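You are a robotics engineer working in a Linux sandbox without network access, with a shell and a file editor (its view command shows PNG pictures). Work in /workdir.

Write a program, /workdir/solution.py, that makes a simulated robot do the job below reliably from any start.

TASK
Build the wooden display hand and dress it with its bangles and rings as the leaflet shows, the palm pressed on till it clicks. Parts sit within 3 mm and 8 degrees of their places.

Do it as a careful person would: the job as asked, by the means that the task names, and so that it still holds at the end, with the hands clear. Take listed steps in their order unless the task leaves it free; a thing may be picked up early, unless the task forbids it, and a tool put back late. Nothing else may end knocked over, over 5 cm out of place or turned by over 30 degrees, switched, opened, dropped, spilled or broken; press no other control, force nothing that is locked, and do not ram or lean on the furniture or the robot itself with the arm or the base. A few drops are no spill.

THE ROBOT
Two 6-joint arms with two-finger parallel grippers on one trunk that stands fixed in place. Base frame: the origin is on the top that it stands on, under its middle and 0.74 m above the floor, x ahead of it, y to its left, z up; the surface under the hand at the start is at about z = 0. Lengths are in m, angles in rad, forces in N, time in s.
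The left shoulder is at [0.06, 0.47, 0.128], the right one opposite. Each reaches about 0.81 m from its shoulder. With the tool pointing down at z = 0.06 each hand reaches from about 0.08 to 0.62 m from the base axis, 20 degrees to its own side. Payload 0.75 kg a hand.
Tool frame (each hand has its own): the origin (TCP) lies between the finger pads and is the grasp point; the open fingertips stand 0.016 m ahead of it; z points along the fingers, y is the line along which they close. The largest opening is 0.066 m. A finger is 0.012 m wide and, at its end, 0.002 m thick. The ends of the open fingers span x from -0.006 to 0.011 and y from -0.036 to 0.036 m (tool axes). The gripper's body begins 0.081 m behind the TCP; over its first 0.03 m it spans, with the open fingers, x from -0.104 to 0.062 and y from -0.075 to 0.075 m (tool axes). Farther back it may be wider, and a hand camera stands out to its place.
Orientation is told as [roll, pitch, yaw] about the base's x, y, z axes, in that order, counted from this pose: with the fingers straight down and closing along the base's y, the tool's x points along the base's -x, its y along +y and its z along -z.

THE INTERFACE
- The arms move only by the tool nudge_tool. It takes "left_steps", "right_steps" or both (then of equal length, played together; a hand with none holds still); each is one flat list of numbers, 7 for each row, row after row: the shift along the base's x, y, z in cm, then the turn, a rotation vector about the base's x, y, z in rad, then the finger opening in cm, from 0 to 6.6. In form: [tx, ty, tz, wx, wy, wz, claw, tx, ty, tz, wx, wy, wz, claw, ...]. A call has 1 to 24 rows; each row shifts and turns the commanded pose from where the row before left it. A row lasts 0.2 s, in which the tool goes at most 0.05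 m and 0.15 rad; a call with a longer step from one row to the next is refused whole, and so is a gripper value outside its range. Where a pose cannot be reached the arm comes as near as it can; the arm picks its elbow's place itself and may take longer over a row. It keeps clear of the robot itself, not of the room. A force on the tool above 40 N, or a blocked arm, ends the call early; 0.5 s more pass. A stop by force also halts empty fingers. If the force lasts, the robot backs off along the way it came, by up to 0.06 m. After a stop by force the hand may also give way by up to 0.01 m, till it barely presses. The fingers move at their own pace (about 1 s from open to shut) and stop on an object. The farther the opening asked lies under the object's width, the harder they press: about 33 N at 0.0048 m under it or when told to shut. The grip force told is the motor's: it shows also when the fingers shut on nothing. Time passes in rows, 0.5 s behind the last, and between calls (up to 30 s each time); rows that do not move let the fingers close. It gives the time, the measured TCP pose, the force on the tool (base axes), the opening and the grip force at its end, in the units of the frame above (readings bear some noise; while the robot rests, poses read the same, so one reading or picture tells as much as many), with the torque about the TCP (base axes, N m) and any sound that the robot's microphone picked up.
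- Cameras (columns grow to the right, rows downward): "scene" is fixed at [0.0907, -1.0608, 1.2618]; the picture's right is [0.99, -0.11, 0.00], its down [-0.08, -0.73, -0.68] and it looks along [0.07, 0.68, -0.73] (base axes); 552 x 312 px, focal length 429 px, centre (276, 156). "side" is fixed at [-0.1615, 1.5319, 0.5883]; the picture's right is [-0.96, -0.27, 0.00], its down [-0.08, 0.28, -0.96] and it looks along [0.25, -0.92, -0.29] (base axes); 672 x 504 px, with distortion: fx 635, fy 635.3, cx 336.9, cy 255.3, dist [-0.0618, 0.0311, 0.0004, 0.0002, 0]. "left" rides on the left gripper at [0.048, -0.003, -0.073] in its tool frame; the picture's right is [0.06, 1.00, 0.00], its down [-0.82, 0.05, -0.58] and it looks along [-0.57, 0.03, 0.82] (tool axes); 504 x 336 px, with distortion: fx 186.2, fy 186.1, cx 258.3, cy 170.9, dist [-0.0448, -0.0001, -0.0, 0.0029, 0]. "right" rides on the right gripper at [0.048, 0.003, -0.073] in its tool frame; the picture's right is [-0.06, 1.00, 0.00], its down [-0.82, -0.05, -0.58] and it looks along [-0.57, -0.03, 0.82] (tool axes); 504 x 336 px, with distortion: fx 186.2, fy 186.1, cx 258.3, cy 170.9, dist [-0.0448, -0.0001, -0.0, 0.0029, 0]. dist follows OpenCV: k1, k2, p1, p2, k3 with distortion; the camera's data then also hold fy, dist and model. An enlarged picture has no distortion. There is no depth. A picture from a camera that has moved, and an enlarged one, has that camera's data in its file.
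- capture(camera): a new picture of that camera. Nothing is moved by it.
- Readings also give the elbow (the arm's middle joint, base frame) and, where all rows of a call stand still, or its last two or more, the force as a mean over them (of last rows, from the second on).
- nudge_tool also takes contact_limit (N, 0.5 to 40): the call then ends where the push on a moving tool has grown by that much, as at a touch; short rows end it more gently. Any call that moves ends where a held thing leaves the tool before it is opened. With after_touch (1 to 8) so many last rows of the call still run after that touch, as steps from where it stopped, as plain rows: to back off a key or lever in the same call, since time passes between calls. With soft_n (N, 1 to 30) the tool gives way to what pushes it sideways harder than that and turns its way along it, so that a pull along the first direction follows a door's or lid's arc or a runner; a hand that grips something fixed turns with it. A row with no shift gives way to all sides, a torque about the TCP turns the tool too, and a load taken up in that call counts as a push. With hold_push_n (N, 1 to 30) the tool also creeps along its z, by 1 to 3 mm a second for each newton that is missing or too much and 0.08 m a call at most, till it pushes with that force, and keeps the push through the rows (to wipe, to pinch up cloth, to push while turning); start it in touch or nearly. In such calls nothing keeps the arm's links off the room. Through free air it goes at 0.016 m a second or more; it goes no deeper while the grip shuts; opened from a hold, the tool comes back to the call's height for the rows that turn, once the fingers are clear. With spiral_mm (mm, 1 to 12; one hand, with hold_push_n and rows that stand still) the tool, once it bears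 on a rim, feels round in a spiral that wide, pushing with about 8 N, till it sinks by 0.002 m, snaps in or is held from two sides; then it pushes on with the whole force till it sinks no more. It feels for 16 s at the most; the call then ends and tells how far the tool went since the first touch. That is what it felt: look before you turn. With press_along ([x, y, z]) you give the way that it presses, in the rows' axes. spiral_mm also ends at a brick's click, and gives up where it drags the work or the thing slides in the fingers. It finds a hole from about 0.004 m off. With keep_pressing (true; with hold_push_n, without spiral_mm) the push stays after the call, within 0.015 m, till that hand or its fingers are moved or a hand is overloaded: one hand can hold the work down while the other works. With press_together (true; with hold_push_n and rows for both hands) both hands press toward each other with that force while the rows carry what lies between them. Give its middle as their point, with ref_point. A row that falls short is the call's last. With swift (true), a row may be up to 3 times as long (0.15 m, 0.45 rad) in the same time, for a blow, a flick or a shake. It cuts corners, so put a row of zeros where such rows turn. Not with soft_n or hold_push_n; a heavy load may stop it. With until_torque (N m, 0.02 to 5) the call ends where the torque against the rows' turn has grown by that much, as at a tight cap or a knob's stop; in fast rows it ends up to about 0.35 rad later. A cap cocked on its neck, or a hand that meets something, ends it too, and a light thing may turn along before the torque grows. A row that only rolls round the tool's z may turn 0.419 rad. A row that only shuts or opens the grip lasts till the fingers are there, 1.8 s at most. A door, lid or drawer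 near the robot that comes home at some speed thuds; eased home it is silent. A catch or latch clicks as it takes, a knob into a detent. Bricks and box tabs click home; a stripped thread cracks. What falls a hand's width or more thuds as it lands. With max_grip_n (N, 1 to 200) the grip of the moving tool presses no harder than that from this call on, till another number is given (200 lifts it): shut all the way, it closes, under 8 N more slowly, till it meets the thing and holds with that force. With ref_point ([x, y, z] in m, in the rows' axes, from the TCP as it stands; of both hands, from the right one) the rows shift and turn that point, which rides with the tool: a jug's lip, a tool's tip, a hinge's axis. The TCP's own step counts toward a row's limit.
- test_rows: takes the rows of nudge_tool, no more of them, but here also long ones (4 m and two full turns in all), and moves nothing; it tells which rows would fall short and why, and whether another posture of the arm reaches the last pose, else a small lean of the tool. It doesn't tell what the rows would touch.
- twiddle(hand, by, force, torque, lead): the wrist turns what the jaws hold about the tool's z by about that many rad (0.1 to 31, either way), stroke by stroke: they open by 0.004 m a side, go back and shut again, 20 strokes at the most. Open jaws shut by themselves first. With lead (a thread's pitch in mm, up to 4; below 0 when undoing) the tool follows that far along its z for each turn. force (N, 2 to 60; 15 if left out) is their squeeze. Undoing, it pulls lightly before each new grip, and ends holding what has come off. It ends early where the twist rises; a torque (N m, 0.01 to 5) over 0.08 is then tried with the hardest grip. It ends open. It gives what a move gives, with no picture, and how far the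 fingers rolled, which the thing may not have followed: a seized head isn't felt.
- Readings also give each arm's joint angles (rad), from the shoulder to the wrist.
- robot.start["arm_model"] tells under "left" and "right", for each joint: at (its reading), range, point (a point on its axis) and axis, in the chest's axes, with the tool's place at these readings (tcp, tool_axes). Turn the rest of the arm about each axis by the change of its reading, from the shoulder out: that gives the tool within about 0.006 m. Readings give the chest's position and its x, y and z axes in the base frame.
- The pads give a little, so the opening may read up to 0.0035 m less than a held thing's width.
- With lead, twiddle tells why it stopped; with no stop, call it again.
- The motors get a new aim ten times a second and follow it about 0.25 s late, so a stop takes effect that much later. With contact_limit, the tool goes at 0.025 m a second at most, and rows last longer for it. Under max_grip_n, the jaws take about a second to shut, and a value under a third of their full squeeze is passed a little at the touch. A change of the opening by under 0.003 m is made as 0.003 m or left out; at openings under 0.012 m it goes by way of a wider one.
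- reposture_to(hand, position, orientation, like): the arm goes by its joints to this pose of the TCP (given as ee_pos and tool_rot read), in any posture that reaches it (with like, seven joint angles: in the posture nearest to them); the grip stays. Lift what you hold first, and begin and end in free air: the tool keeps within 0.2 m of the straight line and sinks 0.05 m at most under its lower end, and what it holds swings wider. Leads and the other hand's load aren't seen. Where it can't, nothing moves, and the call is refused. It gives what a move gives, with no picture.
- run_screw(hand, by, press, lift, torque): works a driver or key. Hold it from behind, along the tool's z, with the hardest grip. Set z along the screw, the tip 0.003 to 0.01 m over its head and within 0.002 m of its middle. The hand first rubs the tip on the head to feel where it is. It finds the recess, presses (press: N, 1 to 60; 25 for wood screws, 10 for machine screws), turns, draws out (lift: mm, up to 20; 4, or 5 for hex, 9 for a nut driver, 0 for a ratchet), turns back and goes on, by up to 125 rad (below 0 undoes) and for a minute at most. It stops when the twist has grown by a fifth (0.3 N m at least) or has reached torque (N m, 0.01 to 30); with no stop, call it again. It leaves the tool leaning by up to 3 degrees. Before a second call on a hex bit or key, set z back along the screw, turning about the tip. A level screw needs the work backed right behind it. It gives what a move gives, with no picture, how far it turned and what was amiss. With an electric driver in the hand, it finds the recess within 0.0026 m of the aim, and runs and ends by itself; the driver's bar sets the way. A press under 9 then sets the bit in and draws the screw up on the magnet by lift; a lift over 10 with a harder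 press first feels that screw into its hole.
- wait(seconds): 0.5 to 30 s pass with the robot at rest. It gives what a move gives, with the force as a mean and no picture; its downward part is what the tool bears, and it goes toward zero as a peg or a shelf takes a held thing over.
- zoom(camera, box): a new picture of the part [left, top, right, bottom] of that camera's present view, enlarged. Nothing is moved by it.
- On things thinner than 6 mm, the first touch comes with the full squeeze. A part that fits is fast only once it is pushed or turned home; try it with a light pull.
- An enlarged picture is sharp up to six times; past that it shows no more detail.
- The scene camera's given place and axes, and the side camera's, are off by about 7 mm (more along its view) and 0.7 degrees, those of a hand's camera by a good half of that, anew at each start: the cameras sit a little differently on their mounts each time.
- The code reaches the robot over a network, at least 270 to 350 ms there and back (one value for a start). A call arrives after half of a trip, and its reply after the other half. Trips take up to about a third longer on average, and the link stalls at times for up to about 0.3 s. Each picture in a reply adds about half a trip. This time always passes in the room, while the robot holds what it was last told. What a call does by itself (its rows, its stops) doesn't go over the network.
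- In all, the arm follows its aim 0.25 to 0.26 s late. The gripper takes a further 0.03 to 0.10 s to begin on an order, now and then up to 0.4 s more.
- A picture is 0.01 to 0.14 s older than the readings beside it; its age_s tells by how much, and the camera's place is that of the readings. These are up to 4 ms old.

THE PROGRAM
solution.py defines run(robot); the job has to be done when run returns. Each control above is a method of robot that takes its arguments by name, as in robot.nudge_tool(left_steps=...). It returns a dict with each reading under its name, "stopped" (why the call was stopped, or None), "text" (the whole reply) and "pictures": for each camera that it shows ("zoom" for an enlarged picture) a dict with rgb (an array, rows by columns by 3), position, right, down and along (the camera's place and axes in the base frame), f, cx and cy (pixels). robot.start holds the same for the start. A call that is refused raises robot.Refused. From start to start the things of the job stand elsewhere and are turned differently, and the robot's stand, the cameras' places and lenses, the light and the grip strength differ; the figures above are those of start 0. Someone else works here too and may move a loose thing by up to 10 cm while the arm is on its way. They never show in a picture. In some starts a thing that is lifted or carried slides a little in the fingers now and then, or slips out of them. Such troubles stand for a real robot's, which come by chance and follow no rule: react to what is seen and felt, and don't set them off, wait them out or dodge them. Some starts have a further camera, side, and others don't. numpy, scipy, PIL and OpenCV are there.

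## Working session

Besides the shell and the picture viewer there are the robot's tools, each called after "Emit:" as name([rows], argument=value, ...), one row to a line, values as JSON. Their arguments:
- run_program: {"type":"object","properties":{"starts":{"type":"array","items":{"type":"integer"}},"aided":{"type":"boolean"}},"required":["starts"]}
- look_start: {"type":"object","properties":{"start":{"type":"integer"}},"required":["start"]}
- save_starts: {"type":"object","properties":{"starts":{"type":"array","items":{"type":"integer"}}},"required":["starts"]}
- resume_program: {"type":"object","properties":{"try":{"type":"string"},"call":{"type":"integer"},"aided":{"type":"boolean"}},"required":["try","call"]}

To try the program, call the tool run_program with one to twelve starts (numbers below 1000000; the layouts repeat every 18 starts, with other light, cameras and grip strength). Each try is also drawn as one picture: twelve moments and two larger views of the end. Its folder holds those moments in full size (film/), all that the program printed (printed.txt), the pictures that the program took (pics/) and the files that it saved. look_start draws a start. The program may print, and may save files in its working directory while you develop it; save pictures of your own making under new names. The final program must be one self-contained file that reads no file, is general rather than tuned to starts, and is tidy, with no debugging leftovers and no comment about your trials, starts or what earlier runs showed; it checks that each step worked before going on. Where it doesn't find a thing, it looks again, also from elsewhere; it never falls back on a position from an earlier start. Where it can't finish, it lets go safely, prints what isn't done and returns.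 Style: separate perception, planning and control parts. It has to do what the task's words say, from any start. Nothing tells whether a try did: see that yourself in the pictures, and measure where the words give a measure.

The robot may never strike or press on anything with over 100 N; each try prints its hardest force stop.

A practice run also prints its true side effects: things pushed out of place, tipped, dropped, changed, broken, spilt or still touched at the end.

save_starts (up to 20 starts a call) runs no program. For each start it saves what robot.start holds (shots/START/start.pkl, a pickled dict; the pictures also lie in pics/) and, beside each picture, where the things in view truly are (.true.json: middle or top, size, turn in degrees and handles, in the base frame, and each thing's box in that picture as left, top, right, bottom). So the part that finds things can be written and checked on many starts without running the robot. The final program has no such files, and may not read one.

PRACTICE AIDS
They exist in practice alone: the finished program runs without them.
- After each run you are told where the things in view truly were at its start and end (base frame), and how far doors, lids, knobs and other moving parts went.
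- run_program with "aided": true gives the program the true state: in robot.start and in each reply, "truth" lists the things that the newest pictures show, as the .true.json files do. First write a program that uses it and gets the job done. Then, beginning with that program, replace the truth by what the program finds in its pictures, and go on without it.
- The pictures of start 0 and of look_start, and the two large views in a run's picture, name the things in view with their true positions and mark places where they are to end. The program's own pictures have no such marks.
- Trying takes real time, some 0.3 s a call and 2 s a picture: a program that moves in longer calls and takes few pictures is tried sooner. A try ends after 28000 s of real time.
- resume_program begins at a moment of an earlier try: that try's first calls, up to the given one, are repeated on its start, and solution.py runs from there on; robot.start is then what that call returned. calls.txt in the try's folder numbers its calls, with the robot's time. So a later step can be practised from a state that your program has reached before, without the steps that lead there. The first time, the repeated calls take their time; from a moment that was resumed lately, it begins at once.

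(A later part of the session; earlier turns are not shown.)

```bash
        return self.error_map(side, joints) @ self.errors[side]

    def true_joints(self, side):
        joints = self.arms[side].joints
        return joints + self.joint_error(side, joints)

    def pose(self, name):
        if name is None:
            return np.eye(4)
        if name in self.arms:
            return self.arms[name].kin.forward(self.true_joints(name))
        return self.pose(self.parents[name]) @ self.locals[name]

    def between(self, a, b):
        return inverse(self.pose(a)) @ self.pose(b)

    def middle(self, name):
        return apply(self.pose(name), KIT[name].shape.middle)

    def motion(self, name):
        """How each unknown moves a frame, as a twist in the base frame."""
        J = np.zeros((6, len(self.cov)))
        while name in self.locals:
            J[:, self.spans[name]] = adjoint(self.pose(name))
            name = self.parents[name]
        if name is not None:
            _, points, axes = self.arms[name].kin.chain(self.true_joints(name))
            J[:, self.spans[name]] = np.c_[np.cross(points, axes), axes].T @ self.error_map(name, self.arms[name].joints)
        return J

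    def relative(self, a, b):
        return adjoint(inverse(self.pose(b))) @ (self.motion(b) - self.motion(a))

    def doubt(self, a, b):
        """Covariance of b's pose as seen from a, in b's frame."""
        J = self.relative(a, b)
        return J @ self.cov @ J.T

    def age(self):
        """Let the slack change by as much as the arms have moved."""
        for side, arm in self.arms.items():
            moved = np.abs(arm.joints - self.joints[side]).max()
            self.joints[side] = arm.joints
            keep = np.exp(-moved / 0.6)
            span = slice(self.spans[side].stop - 6, self.spans[side].stop)
            self.errors[side] = self.errors[side] * np.r_[np.ones(12), np.full(6, keep)]
            self.cov[span] *= keep
            self.cov[:, span] *= keep
            self.cov[span, span] += np.diag((1 - keep ** 2) * self.SLACK ** 2 + 0.4e-3 ** 2)

    def absorb(self, name, fit):
        """Take in what a fit tells about a thing's pose in a camera."""
        camera, change = fit.picture.camera, np.zeros(len(self.cov))
        errors, locals_ = dict(self.errors), dict(self.locals)
        for _ in range(2):
            J = self.relative(camera, name)
            gap = pose_twist(inverse(self.between(camera, name)) @ fit.placed) + J @ change
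            gain = self.cov @ J.T @ np.linalg.inv(np.eye(6) + fit.information @ J @ self.cov @ J.T)
            change = gain @ (fit.pull + fit.information @ gap)
            self.errors = {k: v + change[self.spans[k]] for k, v in errors.items()}
            self.locals = {k: v @ twist_pose(change[self.spans[k]]) for k, v in locals_.items()}
        self.cov = self.cov - gain @ fit.information @ J @ self.cov
        self.cov = (self.cov + self.cov.T) / 2


E
cat > src/55_eyes.py <<'E'
class Eyes:
    """Takes pictures and keeps the belief in step with them."""

    def __init__(self, robot, arms, belief):
        self.robot, self.arms, self.belief = robot, arms, belief
        self.lenses, self.mounts = {}, {}
        for side, arm in arms.items():
            data = robot.start["pictures"][side]
            self.lenses[side] = data
            self.mounts[side] = inverse(arm.pose) @ camera_pose(data)
            belief.put(side + " camera", side, self.mounts[side], spread(3.5, 0.35))
            belief.put(side + " jaws", side, np.eye(4), spread(0.2, 0.1))

    def picture(self, side, points=None, margin=0.02):
        """A picture of a hand's camera, enlarged around the points if any are given."""
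        lens = self.lenses[side]
        if points is None:
            data = self.robot.capture(camera=side)["pictures"][side]
        else:
            size = np.array(lens["rgb"].shape[1::-1], float)
            seen = apply(inverse(self.belief.pose(side + " camera")), points)
            depth = np.maximum(seen[:, 2:], 0.03)
            rays = np.clip(seen[:, :2] / depth, -2, 2)
            pixels = rays * (1 + lens["dist"][0] * norm(rays)[:, None] ** 2) * lens["f"] + (lens["cx"], lens["cy"])
            pad = margin * lens["f"] / depth
            low, high = np.maximum((pixels - pad).min(0), 0), np.minimum((pixels + pad).max(0), size)
            half = size * np.clip(((high - low) / size).max(), 1 / 5, 0.95) / 2
            middle = np.clip((low + high) / 2, half, size - half)
            box = [round(float(x), 1) for x in (*(middle - half), *(middle + half))]
            data = self.robot.zoom(camera=side, box=box)["pictures"]["zoom"]
        self.arms[side].stand_at(camera_pose(data) @ inverse(self.mounts[side]))
        self.belief.age()
        return Picture(data, side + " camera")

    def in_view(self, camera, but=()):
        """All shapes that may hide something, with their poses in the camera."""
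        view = inverse(self.belief.pose(camera))
        shapes = [(KIT[name].shape, view @ self.belief.pose(name)) for name in self.belief.things() if name not in but]
        for side, arm in self.arms.items():
            hand = view @ self.belief.pose(side)
            shapes.append((jaws_shape(arm.opening, (72, 65, 52, 0)), hand))
            if camera != side + " camera":
                shapes.append((GRIPPER_BODY, hand))
        return shapes

    def fit(self, picture, name):
        camera = picture.camera
        return Fit(picture, KIT[name].shape, self.belief.between(camera, name), self.belief.doubt(camera, name),
                   self.in_view(camera, [name]))

    def confirm(self, picture, name, least=0.55):
        """Whether the picture shows the thing about where it is believed; if so the belief is sharpened."""
        fit = self.fit(picture, name)
        seen = fit.support >= least and fit.share >= 0.15 and fit.surprise < 7
        if seen:
            self.belief.absorb(name, fit)
        return seen

    def look(self, side, names, also=(), margin=0.02):
        """Frame the named things and return those of them, and of the others, that were seen."""
        points = np.vstack([apply(self.belief.pose(name), KIT[name].skin) for name in names])
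        picture = self.picture(side, points, margin)
        return {name for name in (*also, *names) if name in self.belief and self.confirm(picture, name)}

    def find_jaws(self, side):
        """Learn how a camera sits on its hand from the open jaws in its view."""
        name, half = side + " jaws", self.arms[side].opening / 2
        picture = self.picture(side, apply(self.belief.pose(side), [(0, half, 0), (0, -half, 0)]), 0.025)
        fit = Fit(picture, jaws_shape(2 * half, (42, 0)), self.belief.between(picture.camera, name),
                  self.belief.doubt(picture.camera, name))
        if fit.support > 0.8:
            self.belief.absorb(name, fit)
        return fit.support > 0.8


E
cat > src/60_room.py <<'E'
# ======================================================================================
# Planning: free space, paths and viewpoints
# ======================================================================================

OPEN = 0.066
BODY_BALLS = np.array([*[(x, y, -88, 17) for x in (-9, 7) for y in range(-63, 64, 21)],
                       (30, 0, -89, 12), (47, 0, -85, 16), (-12, 0, -120, 34), (-8, 0, -155, 34), (-58, 0, -122, 22),
                       *[(x, y, z, 22) for x, z in ((-80, -121), (-99, -112)) for y in (-10, 10)]]) * MM


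def hand_balls(opening):
    """Balls (x, y, z, radius) that fill the jaws and the gripper's body, in the tool's frame."""
    balls = []
    for back in (0.7, 5, 10, 16, 24, 34, 46, 60, 76):
        low, high, inner, thick = jaw_section(min(back, 65))
        for x in np.linspace(low + thick / 4, high - thick / 4, 4):
            balls += [(x, side * (opening / MM / 2 + inner + thick / 2), JAW_TIP - back, thick / 2) for side in (1, -1)]
    return np.vstack([np.array(balls) * MM, BODY_BALLS])


def moved_balls(T, balls):
    return np.c_[apply(T, balls[:, :3]), balls[:, 3]]


def arm_balls(points):
    """Balls along the upper arm, then along the forearm."""
    return np.vstack([np.c_[np.linspace(points[1], points[2], 8), np.full(8, 0.048)],
                      np.c_[np.linspace(points[2], points[3], 9)[1:], np.full(8, 0.036)]])


def ball_gap(a, b):
    return (cdist(a[:, :3], b[:, :3]) - a[:, 3:] - b[:, 3]).min()


def other_side(side):
    return "left" if side == "right" else "right"


class Room:
    """What one arm has to keep clear of, as believed now."""

    def __init__(self, belief, side, opening=None, ignore=(), alone=False):
        self.kin = belief.arms[side].kin
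        self.hand = hand_balls(belief.arms[side].opening if opening is None else opening)
        self.load = np.zeros((0, 4))
        placed = [(np.eye(4), solid) for solid in self.furniture(belief)]
        for name in belief.things():
            if name in ignore:
                continue
            if belief.root(name) == side:
                skin = apply(belief.between(side, name), KIT[name].skin)
                self.load = np.vstack([self.load, np.c_[skin, np.zeros(len(skin))]])
            else:
                placed += [(belief.pose(name), solid) for solid in KIT[name].solids]
        views = np.array([inverse(T @ solid.local) for T, solid in placed])
        self.turns, self.shifts = views[:, :3, :3].reshape(-1, 3).T, views[:, :3, 3]
        self.sizes = np.array([solid.sizes for _, solid in placed])
        self.balls = np.c_[np.linspace((0, 0, 0.06), (-0.17, 0, 0.55), 18), np.full(18, 0.032)]
        self.balls = np.vstack([self.balls, (-0.12, 0, 0.63, 0.08)])
        if not alone:
            mate = belief.arms[other_side(side)]
            T, points, _ = mate.kin.chain(belief.true_joints(mate.side))
            balls = np.vstack([moved_balls(T, hand_balls(mate.opening)), arm_balls(points)])
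            self.balls = np.vstack([self.balls, balls + (0, 0, 0, 0.012)])

    @staticmethod
    def furniture(belief):
        """The robot's own stands and the screen behind the table; until found, wherever the leaflet may be."""
        solids = [drum(48, 0, 75)]
        for arm in belief.arms.values():
            x, y, _ = arm.kin.shoulder / MM
            solids += [drum(110, 0, 22, at=pose((x, y, 0))), drum(72, 0, 95, at=pose((x, y, 0))),
                       Solid(75, 60, 0, 70, at=pose((x - 130, y, 0)))]
        if "leaflet" in belief:
            back = max(belief.pose("leaflet")[0, 3] / MM + 105, 660)
            return solids + [Solid(50, 900, 0, 480, at=pose((back + 50, 0, 0)))]
        return solids + [Solid(50, 900, 0, 480, at=pose((710, 0, 0))), Solid(100, 450, 0, 270, at=pose((610, 250, 0)))]

    def distances(self, points):
        p = np.abs((points @ self.turns).reshape(len(points), -1, 3) + self.shifts) - self.sizes[:, :3]
        flat = np.hypot(*np.maximum(p[..., :2], 0).T).T + np.minimum(p[..., :2].max(2), 0) - self.sizes[:, 3]
        flat = np.maximum(flat, -flat - self.sizes[:, 4])
        return (np.hypot(np.maximum(flat, 0), np.maximum(p[..., 2], 0))
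                + np.minimum(np.maximum(flat, p[..., 2]), 0)).min(1)

    def gap(self, balls):
        return min((self.distances(balls[:, :3]) - balls[:, 3]).min(), ball_gap(balls, self.balls))

    def clearance(self, joints, table=0.0):
        """Least distance from the arm, its hand and its load to anything; the jaws may be nearer the table."""
        T, points, _ = self.kin.chain(joints)
        hand, links = moved_balls(T, np.vstack([self.load, self.hand])), arm_balls(points)
        heights = hand[:, 2] - hand[:, 3]
        return min(self.gap(np.vstack([hand, links[4:]])), heights.min() + table, heights[-len(BODY_BALLS):].min(),
                   ball_gap(hand, links[:-3]) + 0.005)

    def passes(self, a, b, room):
        n = int(np.abs((b - a) * (0.6, 0.6, 0.45, 0.2, 0.25, 0.12)).sum() / 0.02) + 2
        order = sorted(range(1, n), key=lambda i: -(i & -i))
        return all(self.clearance(a + (b - a) * i / n) >= room for i in order)

    def path(self, start, goal):
        """Joint waypoints from start to goal, or None."""
        room = min(0.028, self.clearance(start) - 0.002, self.clearance(goal) - 0.002)
        if self.passes(start, goal, room):
            return [start, goal]
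        chance = np.random.default_rng(0)
        trees = [[[start]], [[goal]]]
        for attempt in range(400):
            own, far = trees[attempt % 2], trees[1 - attempt % 2]
            if attempt < 8:
                branch = own[0]
                via = self.kin.solve(shifted(self.kin.forward(branch[-1]), UP * 0.05 * (1 + attempt // 2)))
            else:
                branch = own[chance.integers(len(own))]
                via = branch[-1] + (far[0][0] - branch[-1]) * chance.uniform(0, 0.7, 6) + chance.normal(0, 0.25, 6)
            via = np.clip(via, self.kin.low, self.kin.high)
            if self.clearance(via) < 0.03 or not self.passes(branch[-1], via, room if len(branch) == 1 else 0.025):
                continue
            own.append(branch + [via])
            for end in sorted(far, key=lambda b: np.abs(b[-1] - via).max() + len(b))[:3]:
                if self.passes(via, end[-1], room if len(end) == 1 else 0.025):
                    route = own[-1] + end[::-1]
                    return route[::-1] if attempt % 2 else route
        return None

    def sees(self, eye, target, short=0.035):
        """Whether the line of sight is free until shortly before the target."""
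        line = np.linspace(eye, target + unit(eye - target) * short, 24)
        return self.gap(np.c_[line, np.full(24, 0.003)]) > 0

    def viewpoint(self, start, mount, target, cost, distances=(0.17, 0.22, 0.28, 0.36), short=0.035):
        """Joints from which the hand's camera sees a target; cost rates the direction toward the camera."""
        options = []
        base = heading(target - self.kin.shoulder)
        for azimuth in base + np.arange(-180, 180, 15) * DEG:
            for slant in np.arange(5, 86, 10) * DEG:
                sight = tool_axes(azimuth, slant)
                rating = cost(-sight[:, 2])
                if not np.isfinite(rating):
                    continue
                for roll in (0, np.pi / 2, -np.pi / 2, 0.9 * np.pi, -0.9 * np.pi):
                    R = sight @ rz(roll) @ ry(17 * DEG)
                    for distance in distances:
                        eye = target - sight[:, 2] * distance
                        joints = self.kin.solve(pose(eye - R @ mount[:3, 3], R))
                        if self.kin.margin(joints) > 0.08:
                            options.append((rating + 4 * distance + 0.2 * np.abs(joints - start).max(), joints, eye))
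        for _, joints, eye in sorted(options, key=lambda option: option[0]):
            if self.clearance(joints) > 0.03 and self.sees(eye, target, short):
                return joints
        return None


E
sed -i 's/^from scipy.spatial.transform/from scipy.spatial.distance import cdist\nfrom scipy.spatial.transform/' src/10_geometry.py
cat > src/70_arm.py <<'E'
# ======================================================================================
# Control: one arm
# ======================================================================================


class Trouble(Exception):
    """A step did not work."""


class Arm:
    """Sends rows. Each joint's aim leads the joint by its friction, which is learned from every move."""

    PLAY = np.array([7, 24, 14, 7, 7, 9]) * 1e-3
    SAG = np.array([0, -10, -8, 0, 0, 0]) * 1e-3

    def __init__(self, robot, side, fellows):
        self.robot, self.side, self.fellows = robot, side, fellows
        self.kin = Kinematics(robot.start["arm_model"][side], np.array(robot.start["chest position"]))
        self.read(robot.start)
        self.claw = min(self.opening, OPEN)
        self.anchor()

    def stand_at(self, T):
        self.pose, self.joints = T, self.kin.solve(T)

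    def read(self, reply):
        turn = Rotation.from_euler("xyz", reply[self.side + "_tool_rot"]).as_matrix()
        self.stand_at(pose(reply[self.side + "_ee_pos"], turn @ ry(np.pi)))
        self.force = np.array(reply[self.side + "_contact_force"])
        self.opening = reply[self.side + "_opening"]
        self.squeeze = reply[self.side + "_grip_force"]

    def anchor(self):
        """Take the aim to lie where it would hold the arm still."""
        self.aim = self.kin.forward(self.joints + self.SAG)
        self.leads = self.SAG + np.outer((-0.5, 0.5), self.PLAY)

    def send(self, aims, **options):
        """One call. Returns why it was stopped, if it was."""
        rows = []
        for aim in aims:
            step = step_between(self.aim, aim)
            rows += [*(step[:3] * 100), *step[3:], self.claw * 100]
            self.aim = aim
        self.reply = self.robot.nudge_tool(**{self.side + "_steps": [round(float(x), 5) for x in rows]}, **options)
        for arm in self.fellows.values():
            arm.read(self.reply)
        if self.reply["stopped"]:
            self.anchor()
        return self.reply["stopped"]

    def grip(self, opening, **options):
        self.claw = float(np.clip(opening, 0, OPEN))
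        self.send([self.aim], **options)

    def learn(self, moved, afresh):
        """A joint that has just moved one way shows the lead which that way needs."""
        lead = self.kin.solve(self.aim) - self.joints
        low, high = self.leads
        if afresh:
            middle = lead - np.clip(moved, -self.PLAY, self.PLAY) / 2
            low, high = middle - self.PLAY / 2, middle + self.PLAY / 2
        low = np.where(moved < -0.002, lead, np.clip(low, lead - 2 * self.PLAY, lead))
        high = np.where(moved > 0.002, lead, np.clip(high, lead, lead + 2 * self.PLAY))
        self.leads = np.array([low, high])

    def follow(self, waypoints, rest=1, free=True, **options):
        """One row for each waypoint of the joints, with the lead that friction needs."""
        start, lead = self.joints, self.kin.solve(self.aim) - self.joints
        aims, last = [], start
        for joints in waypoints:
            way = joints - last
            lead = np.where(way > 0.0012, self.leads[1], np.where(way < -0.0012, self.leads[0], lead))
            last = np.where(np.abs(way) > 0.0012, joints, last)
            aim, before = self.kin.forward(joints + lead), aims[-1] if aims else self.aim
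            step = step_between(before, aim)
            n = int(max(norm(step[:3]) / 0.049, norm(step[3:]) / 0.148)) + 1
            aims += [stepped(before, step * (i + 1) / n) for i in range(n)]
        aims += aims[-1:] * rest
        for part in np.array_split(aims, -(-len(aims) // 24)):
            if self.send(part, **options):
                return self.reply["stopped"]
        if free:
            far = np.abs(self.joints - start).max() > 0.15
            self.learn(self.joints - (waypoints[-min(len(waypoints), 5)] if far else start), far)
        return None

    def travel(self, route, speed=1.0):
        """Along a route of joint waypoints, easing in and out."""
        fine = np.vstack([np.linspace(a, b, 25)[1:] for a, b in zip(route, route[1:])])
        fine = np.vstack([route[0], fine])
        poses = [self.kin.forward(joints) for joints in fine]
        steps = np.array([step_between(a, b) for a, b in zip(poses, poses[1:])])
        rows = np.max([norm(steps[:, :3]) / 0.042, norm(steps[:, 3:]) / 0.135,
                       np.abs(np.diff(fine, axis=0)).max(1) / 0.2], 0) / speed
        clock = np.r_[0, np.cumsum(rows)]
        n = int(clock[-1]) + 3
        pace = np.minimum(np.minimum(np.arange(n) + 1, np.arange(n)[::-1] + 0.6) / 2.5, 1)
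        marks = np.cumsum(pace) / pace.sum() * clock[-1]
        return self.follow(np.array([np.interp(marks, clock, column) for column in fine.T]).T)


class Hands:
    """Moves the hands to true poses, as the belief has them."""

    def __init__(self, arms, belief):
        self.arms, self.belief = arms, belief

    def reading(self, side, joints):
        return joints - self.belief.joint_error(side, joints)

    def go(self, side, joints, speed=1.0, ignore=()):
        """By a free path."""
        route = Room(self.belief, side, max(self.arms[side].opening, self.arms[side].claw), ignore).path(
            self.belief.true_joints(side), joints)
        if route is None:
            raise Trouble(f"the {side} arm has no free path")
        stopped = self.arms[side].travel([self.reading(side, q) for q in route], speed)
        if stopped:
            raise Trouble(f"the {side} arm was stopped on its way: {stopped}")

    def line(self, side, goal, pace=0.012, **options):
        """Straight to a pose, by rows of at most this length."""
        arm, start = self.arms[side], self.belief.pose(side)
        step = step_between(start, goal)
        n = int(max(norm(step[:3]) / pace, norm(step[3:]) / (6 * pace))) + 1
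        route = [self.reading(side, arm.kin.solve(stepped(start, step * (i + 1) / n))) for i in range(n)]
        return arm.follow(route, **options)

    def shift(self, side, shift, pace=0.012, **options):
        return self.line(side, shifted(self.belief.pose(side), shift), pace, **options)

    def settle(self, side, goal, point=None, axis=UP, across=0.6 * MM, along=1.5 * MM, tries=8):
        """Work a point that rides on the hand to its place; the light joints do the fine work."""
        arm = self.arms[side]
        point = pose((0, 0, 0.01) if point is None else point)
        weights = np.eye(6) / (1.2 * DEG)
        weights[:3, :3] = (np.eye(3) - np.outer(axis, axis)) / across + np.outer(axis, axis) / along
        for attempt in range(tries + 1):
            now = self.belief.pose(side)
            error = weights @ step_between(now @ point, goal @ point)
            if max(norm(error[:3]), norm(error[3:])) < 1 + 0.1 * attempt:
                return True
            if attempt == tries:
                return False
            J = arm.kin.jacobian(self.belief.true_joints(side))
            J[:3] += np.cross(J[3:].T, now[:3, :3] @ point[:3, 3]).T
            J = weights @ J
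            change = np.linalg.solve(J.T @ J + np.diag((arm.PLAY * 3e3) ** 2) / max(1, error @ error / 4), J.T @ error)
            if arm.follow([arm.joints + np.clip(change, -0.08, 0.08)]):
                raise Trouble(f"the {side} hand met something")


E
cat > exp/rig.py <<'E'
import pickle, time, sys
np.set_printoptions(precision=1,suppress=True,linewidth=170)
_src=open('/workdir/dev.py').read()
exec(_src[_src.index('def truth_scene'):_src.index('def fit_group')])
def fmt(T): 
    d=pose_twist(T); return f"{(d[:3]/MM).round(1)} {(d[3:]/DEG).round(1)}"
class Tap:
    """dev wrapper: counts calls, keeps truth, prints unusual reply lines"""
    def __init__(s,robot): s.r=robot; s.start=robot.start; s.Refused=robot.Refused; s.n=0; s.truth=robot.start.get('truth'); s.t=0
    def __getattr__(s,k):
        def f(**a):
            s.n+=1; r=getattr(s.r,k)(**a)
            if r.get('truth'): s.truth=r['truth']
            s.t=r.get('time',s.t)
            if k not in('zoom','capture'):
                x=[l for l in r['text'].split('\n') if not l.startswith(('time','left_','right_','chest','head pan','left joints','right joints'))]
                if x or r['stopped']: print(f'  [{s.n}] REPLY',r['stopped'],x)
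            return r
        return f
_absorb=Belief.absorb; _fitinit=Fit.__init__; _pic=Eyes.picture; TAP=[None]; SHOTS=[]
def _p(self,side,*a,**k):
    flush(); p=_pic(self,side,*a,**k); p.n=TAP[0].n; SHOTS.append((p,[])); return p
def _f(self,picture,shape,*a,**k):
    _fitinit(self,picture,shape,*a,**k); self.used=False
    if SHOTS and SHOTS[-1][0] is picture: SHOTS[-1][1].append(self)
def _a(self,name,fit):
    fit.used=True; _absorb(self,name,fit)
_confirm=Eyes.confirm; _efit=Eyes.fit; LAST=[None]
def _ef(self,picture,name,*a,**k):
    LAST[0]=_efit(self,picture,name,*a,**k); return LAST[0]
def _c(self,picture,name,*a,**k):
    r=_confirm(self,picture,name,*a,**k); f=LAST[0]
    if f.share>0.05: print(f"    [{picture.n}] {picture.camera[0]} {name}: {'ok' if r else 'NO'} sup {f.support:.2f} sh {f.share:.2f} sur {getattr(f,'surprise',0):.1f} d {(f.twist[:3]/MM).round(1)} -> {fmt(self.belief.locals[name])}")
    return r
def flush():
    while SHOTS:
        p,fits=SHOTS.pop(); im=p.rgb.copy()
        for f in fits:
            if len(f.outline) and (f.used or len(fits)<8):
                for x,w in zip(f.outline.at(f.placed)[1],np.resize(getattr(f,'weights',[0]),len(f.outline))):
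                    if p.holds(x): im[int(x[1]+.5),int(x[0]+.5)]=((0,255,255) if w>0.4 else (0,0,255)) if f.used else (255,0,255)
        cv2.imwrite(f'v{p.n:04d}.png',im[...,::-1])
Eyes.picture=_p; Fit.__init__=_f; Belief.absorb=_a; Eyes.confirm=_c; Eyes.fit=_ef
def all_truth(robot):
    import json,glob
    foot=[t for t in robot.start['truth'] if t['name']=='display foot'][0]['centre']
    return robot.start['truth']
def rig(robot):
    robot=TAP[0]=Tap(robot); arms={}
    for s in('left','right'): arms[s]=Arm(robot,s,arms)
    B=Belief(arms); return robot,arms,B,Eyes(robot,arms,B),Hands(arms,B)
def seed(B,truth):
    S=truth_scene(truth); flat=spread((3,3,0.1),(0.05,0.05,2))
    get=lambda n:[T for a,T,m in S if m==n]
    for k,n in (('foot','display foot'),('wrist','wooden wrist'),('palm','wooden palm'),('thumb','wooden thumb')): B.put(k,None,get(n)[0],flat)
    B.loosen('palm',spread(0.7,0.7))
    for k,T in zip(BANGLES,get('resin bangle')): B.put(k,None,T,flat)
    B.put('board',None,get('long wooden finger')[0]@pose((0,-.0335,-.022)),flat)
    for k,i in (('index',0),('little',1),('middle',2),('third',4)): B.put(k,'board',pose(np.array(BOARD_HOLES[i])*MM),spread((.4,.4,.2),(1,1,0)))
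    for (k,_,_),p in zip(RINGS,BOARD_POSTS): B.put(k,'board',pose(np.array(p)*MM),spread((.5,.5,.2),.2))
    for t in truth:
        if t['name']=='leaflet': B.put('leaflet',None,pose((*t['centre'][:2],0),rz(t['yaw']*DEG)),flat)
def tr(name):
    return [(t['centre'],t['yaw'],t['tilt']) for t in TAP[0].truth if name in t['name']]
E
cat > exp/e3.py <<'E'
def run(robot):
    robot,arms,B,E,H=rig(robot); seed(B,robot.start['truth'])
    def st(s,tag): print(tag,s,'n',robot.n,'t',robot.t,'tcp',(B.pose(s)[:3,3]/MM).round(1),'F',arms[s].force,'open',arms[s].opening,arms[s].squeeze)
    def settle(s,T,**k):
        n=robot.n; ok=H.settle(s,T,**k); print('  settle',ok,robot.n-n,fmt(twist_pose(step_between(B.pose(s),T))))
    try:
        for s,y in (('right',-1),('left',1)):
            H.shift(s,UP*0.05,0.03); H.go(s,arms[s].kin.solve(pose((0.3,0.45*y,0.28),tool_axes(-y*0.5,0))))
        for s,y in (('right',-1),('left',1)):
            print(E.find_jaws(s),fmt(inverse(E.mounts[s])@B.locals[s+' camera']))
            for P,az,tilt in (((0.3,0.25,0.25),-1.5,-10),((0.25,0.2,0.24),0,-15),((0.3,0.35,0.22),-1,20)):
                H.go(s,arms[s].kin.solve(pose(np.array(P)*(1,y,1),tool_axes(az*y,tilt*DEG))))
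                p=E.picture(s)
                for n in ('foot','board','palm','wrist',*BANGLES): E.confirm(p,n)
            print('errors',B.errors[s][:6]/DEG)
        s='left'; A=arms[s]
        def grasp(s,name,Gs,pre,back=0.05,ignore=()):
            room=Room(B,s,pre,[name,*ignore]); kin=arms[s].kin
            def sc(G):
                q=kin.solve(B.pose(name)@G); return min(kin.margin(q),kin.margin(kin.solve(B.pose(name)@G@pose((0,0,-back)))),0.3)+min(room.clearance(q,0.01),0.01)*30-0.02*abs(q[[3,5]]).sum()
            G=max(Gs,key=sc); print('grasp score',sc(G))
            arms[s].claw=max(pre,0.04); H.go(s,kin.solve(B.pose(name)@G@pose((0,0,-back))))
            B.loosen(name,spread((2,2,0),(0,0,2))); E.look(s,[name]); arms[s].claw=pre
            H.line(s,B.pose(name)@G@pose((0,0,-0.022))); E.look(s,[name]); ax=B.pose(s)[:3,2]
            settle(s,B.pose(name)@G@pose((0,0,-0.018)),axis=ax,along=0.003)
            H.line(s,B.pose(name)@G,0.006); st(s,'down'); print(fmt(inverse(G)@B.between(name,s)))
            settle(s,B.pose(name)@G,axis=ax,tries=3,across=0.001); st(s,'at'); arms[s].grip(0); st(s,'shut')
            B.hang(name,s,spread(2,4),(0,0,0.01))
        grasp(s,'foot',[pose((0,0,0.105),tool_axes(a,t*DEG))@pose((-JAW_X*MM,0,-0.008)) for a in (0,np.pi) for t in (0,10,20)],0.03)
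        T0=B.pose(s); H.shift(s,UP*0.012,0.004); st(s,'lifted'); E.look(s,['foot']); print(tr('foot'))
        F=B.pose('foot'); G=pose(F[:3,3]*(1,1,0)+(0.06,0,0.008),rz(heading(F[:3,0])+0.8))
        H.line(s,G@B.between('foot',s)); st(s,'turned'); H.shift(s,-UP*0.009,0.003,free=False); st(s,'set'); A.grip(0.04); B.hang('foot',None,spread(3,2)); H.shift(s,UP*0.06); E.look(s,['foot']); print(tr('foot'))
        H.go(s,A.kin.solve(pose((0.3,0.45,0.28),tool_axes(-0.5,0))))
        s='right'; A=arms[s]
        def pg(x,y,z,turn,tilts,lean=0): return [pose(np.array((x,y,z))*MM,ry(turn*DEG)@rz(lean*DEG)@rx(np.pi/2+t*DEG)@rz(r))@pose((-JAW_X*MM,0,-0.016)) for t in tilts for r in (np.pi/2,-np.pi/2)]
        for tag,Gs,pre in (('A',pg(0,-6,2,0,[0]),0.066),('B',pg(0,3.5,81,0,[0]),0.0445),('C',pg(-63.7,-4,60.8,-24.5,[0]),0.027),('D',pg(34.5-1.7,-2.5,80,0,[0],-35),0.026)):
            print('=====',tag)
            grasp(s,'palm',Gs,pre); T0=B.pose(s)
            H.shift(s,UP*0.025,0.005); st(s,'lifted'); E.look(s,['palm']); print(tr('palm'))
            A.send([A.aim]*10); E.look(s,['palm']); print(tr('palm'))
            H.line(s,shifted(T0,UP*0.002),0.005,free=False); A.grip(pre); H.line(s,B.pose(s)@pose((0,0,-0.06)))
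            E.picture(s); B.put('palm',None,[T for a,T,m in truth_scene(robot.truth) if m=='wooden palm'][0],spread((2,2,.7),(.7,.7,2)))
    finally: flush()
E
./build.sh exp/rig.py exp/e3.py
```

```text
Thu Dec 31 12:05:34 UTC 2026
```

Emit:
run_program(starts=[8], aided=true)

```text
start 8: the program crashed; ended at 152 s after 98 calls; force stops 2, the hardest at 59 N; side effects: none; picture: runs/007_start8/film.png
truly, at the start (base frame, m): display foot middle [0.272, -0.022, 0.06], turned 114.0 degrees; wooden wrist middle [0.139, -0.184, 0.038], turned 77.0 degrees; resin bangle middle [0.231, -0.367, 0.008], turned -142.0 degrees; resin bangle middle [0.368, -0.48, 0.008], turned -122.0 degrees; resin bangle middle [0.49, -0.232, 0.008], turned -73.0 degrees; wooden thumb middle [0.407, 0.013, 0.032], turned -65.0 degrees; medium wooden finger middle [0.262, 0.271, 0.049], turned -110.0 degrees; long wooden finger middle [0.233, 0.19, 0.056], turned -110.0 degrees; medium wooden finger middle [0.205, 0.109, 0.049], turned -110.0 degrees; short wooden finger middle [0.248, 0.231, 0.041], turned -110.0 degrees; band ring middle [0.178, 0.21, 0.023], turned -110.0 degrees; band ring middle [0.154, 0.144, 0.023], turned -110.0 degrees; band ring middle [0.201, 0.276, 0.023], turned -110.0 degrees; wooden palm middle [0.341, -0.218, 0.015], turned -160.0 degrees; peg board middle [0.202, 0.202, 0.012], turned -110.0 degrees; leaflet middle [0.57, 0.189, 0.133], turned -88.0 degrees
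truly, at the end (base frame, m): display foot middle [0.33, -0.018, 0.06], turned 160.0 degrees; wooden wrist middle [0.14, -0.185, 0.038], turned 79.0 degrees; resin bangle middle [0.231, -0.367, 0.008], turned -142.0 degrees; resin bangle middle [0.368, -0.48, 0.008], turned -122.0 degrees; resin bangle middle [0.49, -0.232, 0.008], turned -73.0 degrees; wooden thumb middle [0.407, 0.013, 0.032], turned -65.0 degrees; medium wooden finger middle [0.262, 0.271, 0.049], turned -110.0 degrees; long wooden finger middle [0.233, 0.19, 0.056], turned -110.0 degrees; medium wooden finger middle [0.205, 0.109, 0.049], turned -110.0 degrees; short wooden finger middle [0.248, 0.231, 0.041], turned -110.0 degrees; band ring middle [0.178, 0.21, 0.023], turned -110.0 degrees; band ring middle [0.154, 0.144, 0.023], turned -110.0 degrees; band ring middle [0.201, 0.276, 0.023], turned -110.0 degrees; wooden palm middle [0.338, -0.21, 0.015], turned -164.0 degrees; peg board middle [0.202, 0.202, 0.012], turned -110.0 degrees; leaflet middle [0.57, 0.189, 0.133], turned -88.0 degrees
n 0.0232 33.3
  [86] REPLY stopped in row 6 (right hand): the held thing left the tool; the commanded pose is now the measured one ['stopped in row 6 (right hand): the held thing left the tool; the commanded pose is now the measured one']
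lifted right n 86 t 134.8 tcp [ 381.8 -178.2   41.6] F [1.6 1.1 0. ] open 0.0 25.1
    [87] r palm: NO sup 0.31 sh 0.55 sur 1.8 d [1.5 0.7 2.3] -> [85.2 32.4 11.3] [-79.1 -50.9  51. ]
[([0.337, -0.21, 0.015], -164.0, 95)]
    [89] r palm: NO sup 0.30 sh 0.55 sur 1.4 d [ 1.3 -0.8  2.5] -> [85.2 32.4 11.3] [-79.1 -50.9  51. ]
[([0.337, -0.21, 0.015], -164.0, 95)]
===== D
grasp score 0.020862851232139056
    [95] r palm: ok sup 0.82 sh 0.83 sur 1.2 d [ 1.8 -1.5 -3.2] -> [ 337.6 -259.6   18.9] [  16.9 -123.9 -113.8]
  [96] REPLY stopped in row 4 (right hand): the force on the tool passed its limit at 48 N (the readings are from after the stop); the commanded pose is now the measured one ['stops so far: 1, the hardest at 48 N', 'stopped in row 4 (right hand): the force on the tool passed its limit at 48 N (the readings are from after the stop); the commanded pose is now the measured one']
    [97] r palm: ok sup 0.84 sh 0.79 sur 0.7 d [ 0.1 -0.  -0.1] -> [ 337.7 -259.7   18.9] [  16.9 -123.8 -114. ]
  [98] REPLY stopped in row 2 (right hand): the force on the tool passed its limit at 59 N (the readings are from after the stop); the commanded pose is now the measured one ['stops so far: 2, the hardest at 59 N', 'stopped in row 2 (right hand): the force on the tool passed its limit at 59 N (the readings are from after the stop); the commanded pose is now the measured one']
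Traceback (most recent call last):
  File "solution.py", line 1162, in run
    grasp(s,'palm',Gs,pre); T0=B.pose(s)
    ~~~~~^^^^^^^^^^^^^^^^^
  File "solution.py", line 1149, in grasp
    settle(s,B.pose(name)@G@pose((0,0,-0.018)),axis=ax,along=0.003)
    ~~~~~~^^^^^^^^^^^^^^^^^^^^^^^^^^^^^^^^^^^^^^^^^^^^^^^^^^^^^^^^^
  File "solution.py", line 1129, in settle
    n=robot.n; ok=H.settle(s,T,**k); print('  settle',ok,robot.n-n,fmt(twist_pose(step_between(B.pose(s),T))))
                  ~~~~~~~~^^^^^^^^^
  File "solution.py", line 1058, in settle
    raise Trouble(f"the {side} hand met something")
<run_path>.Trouble: the right hand met something
```

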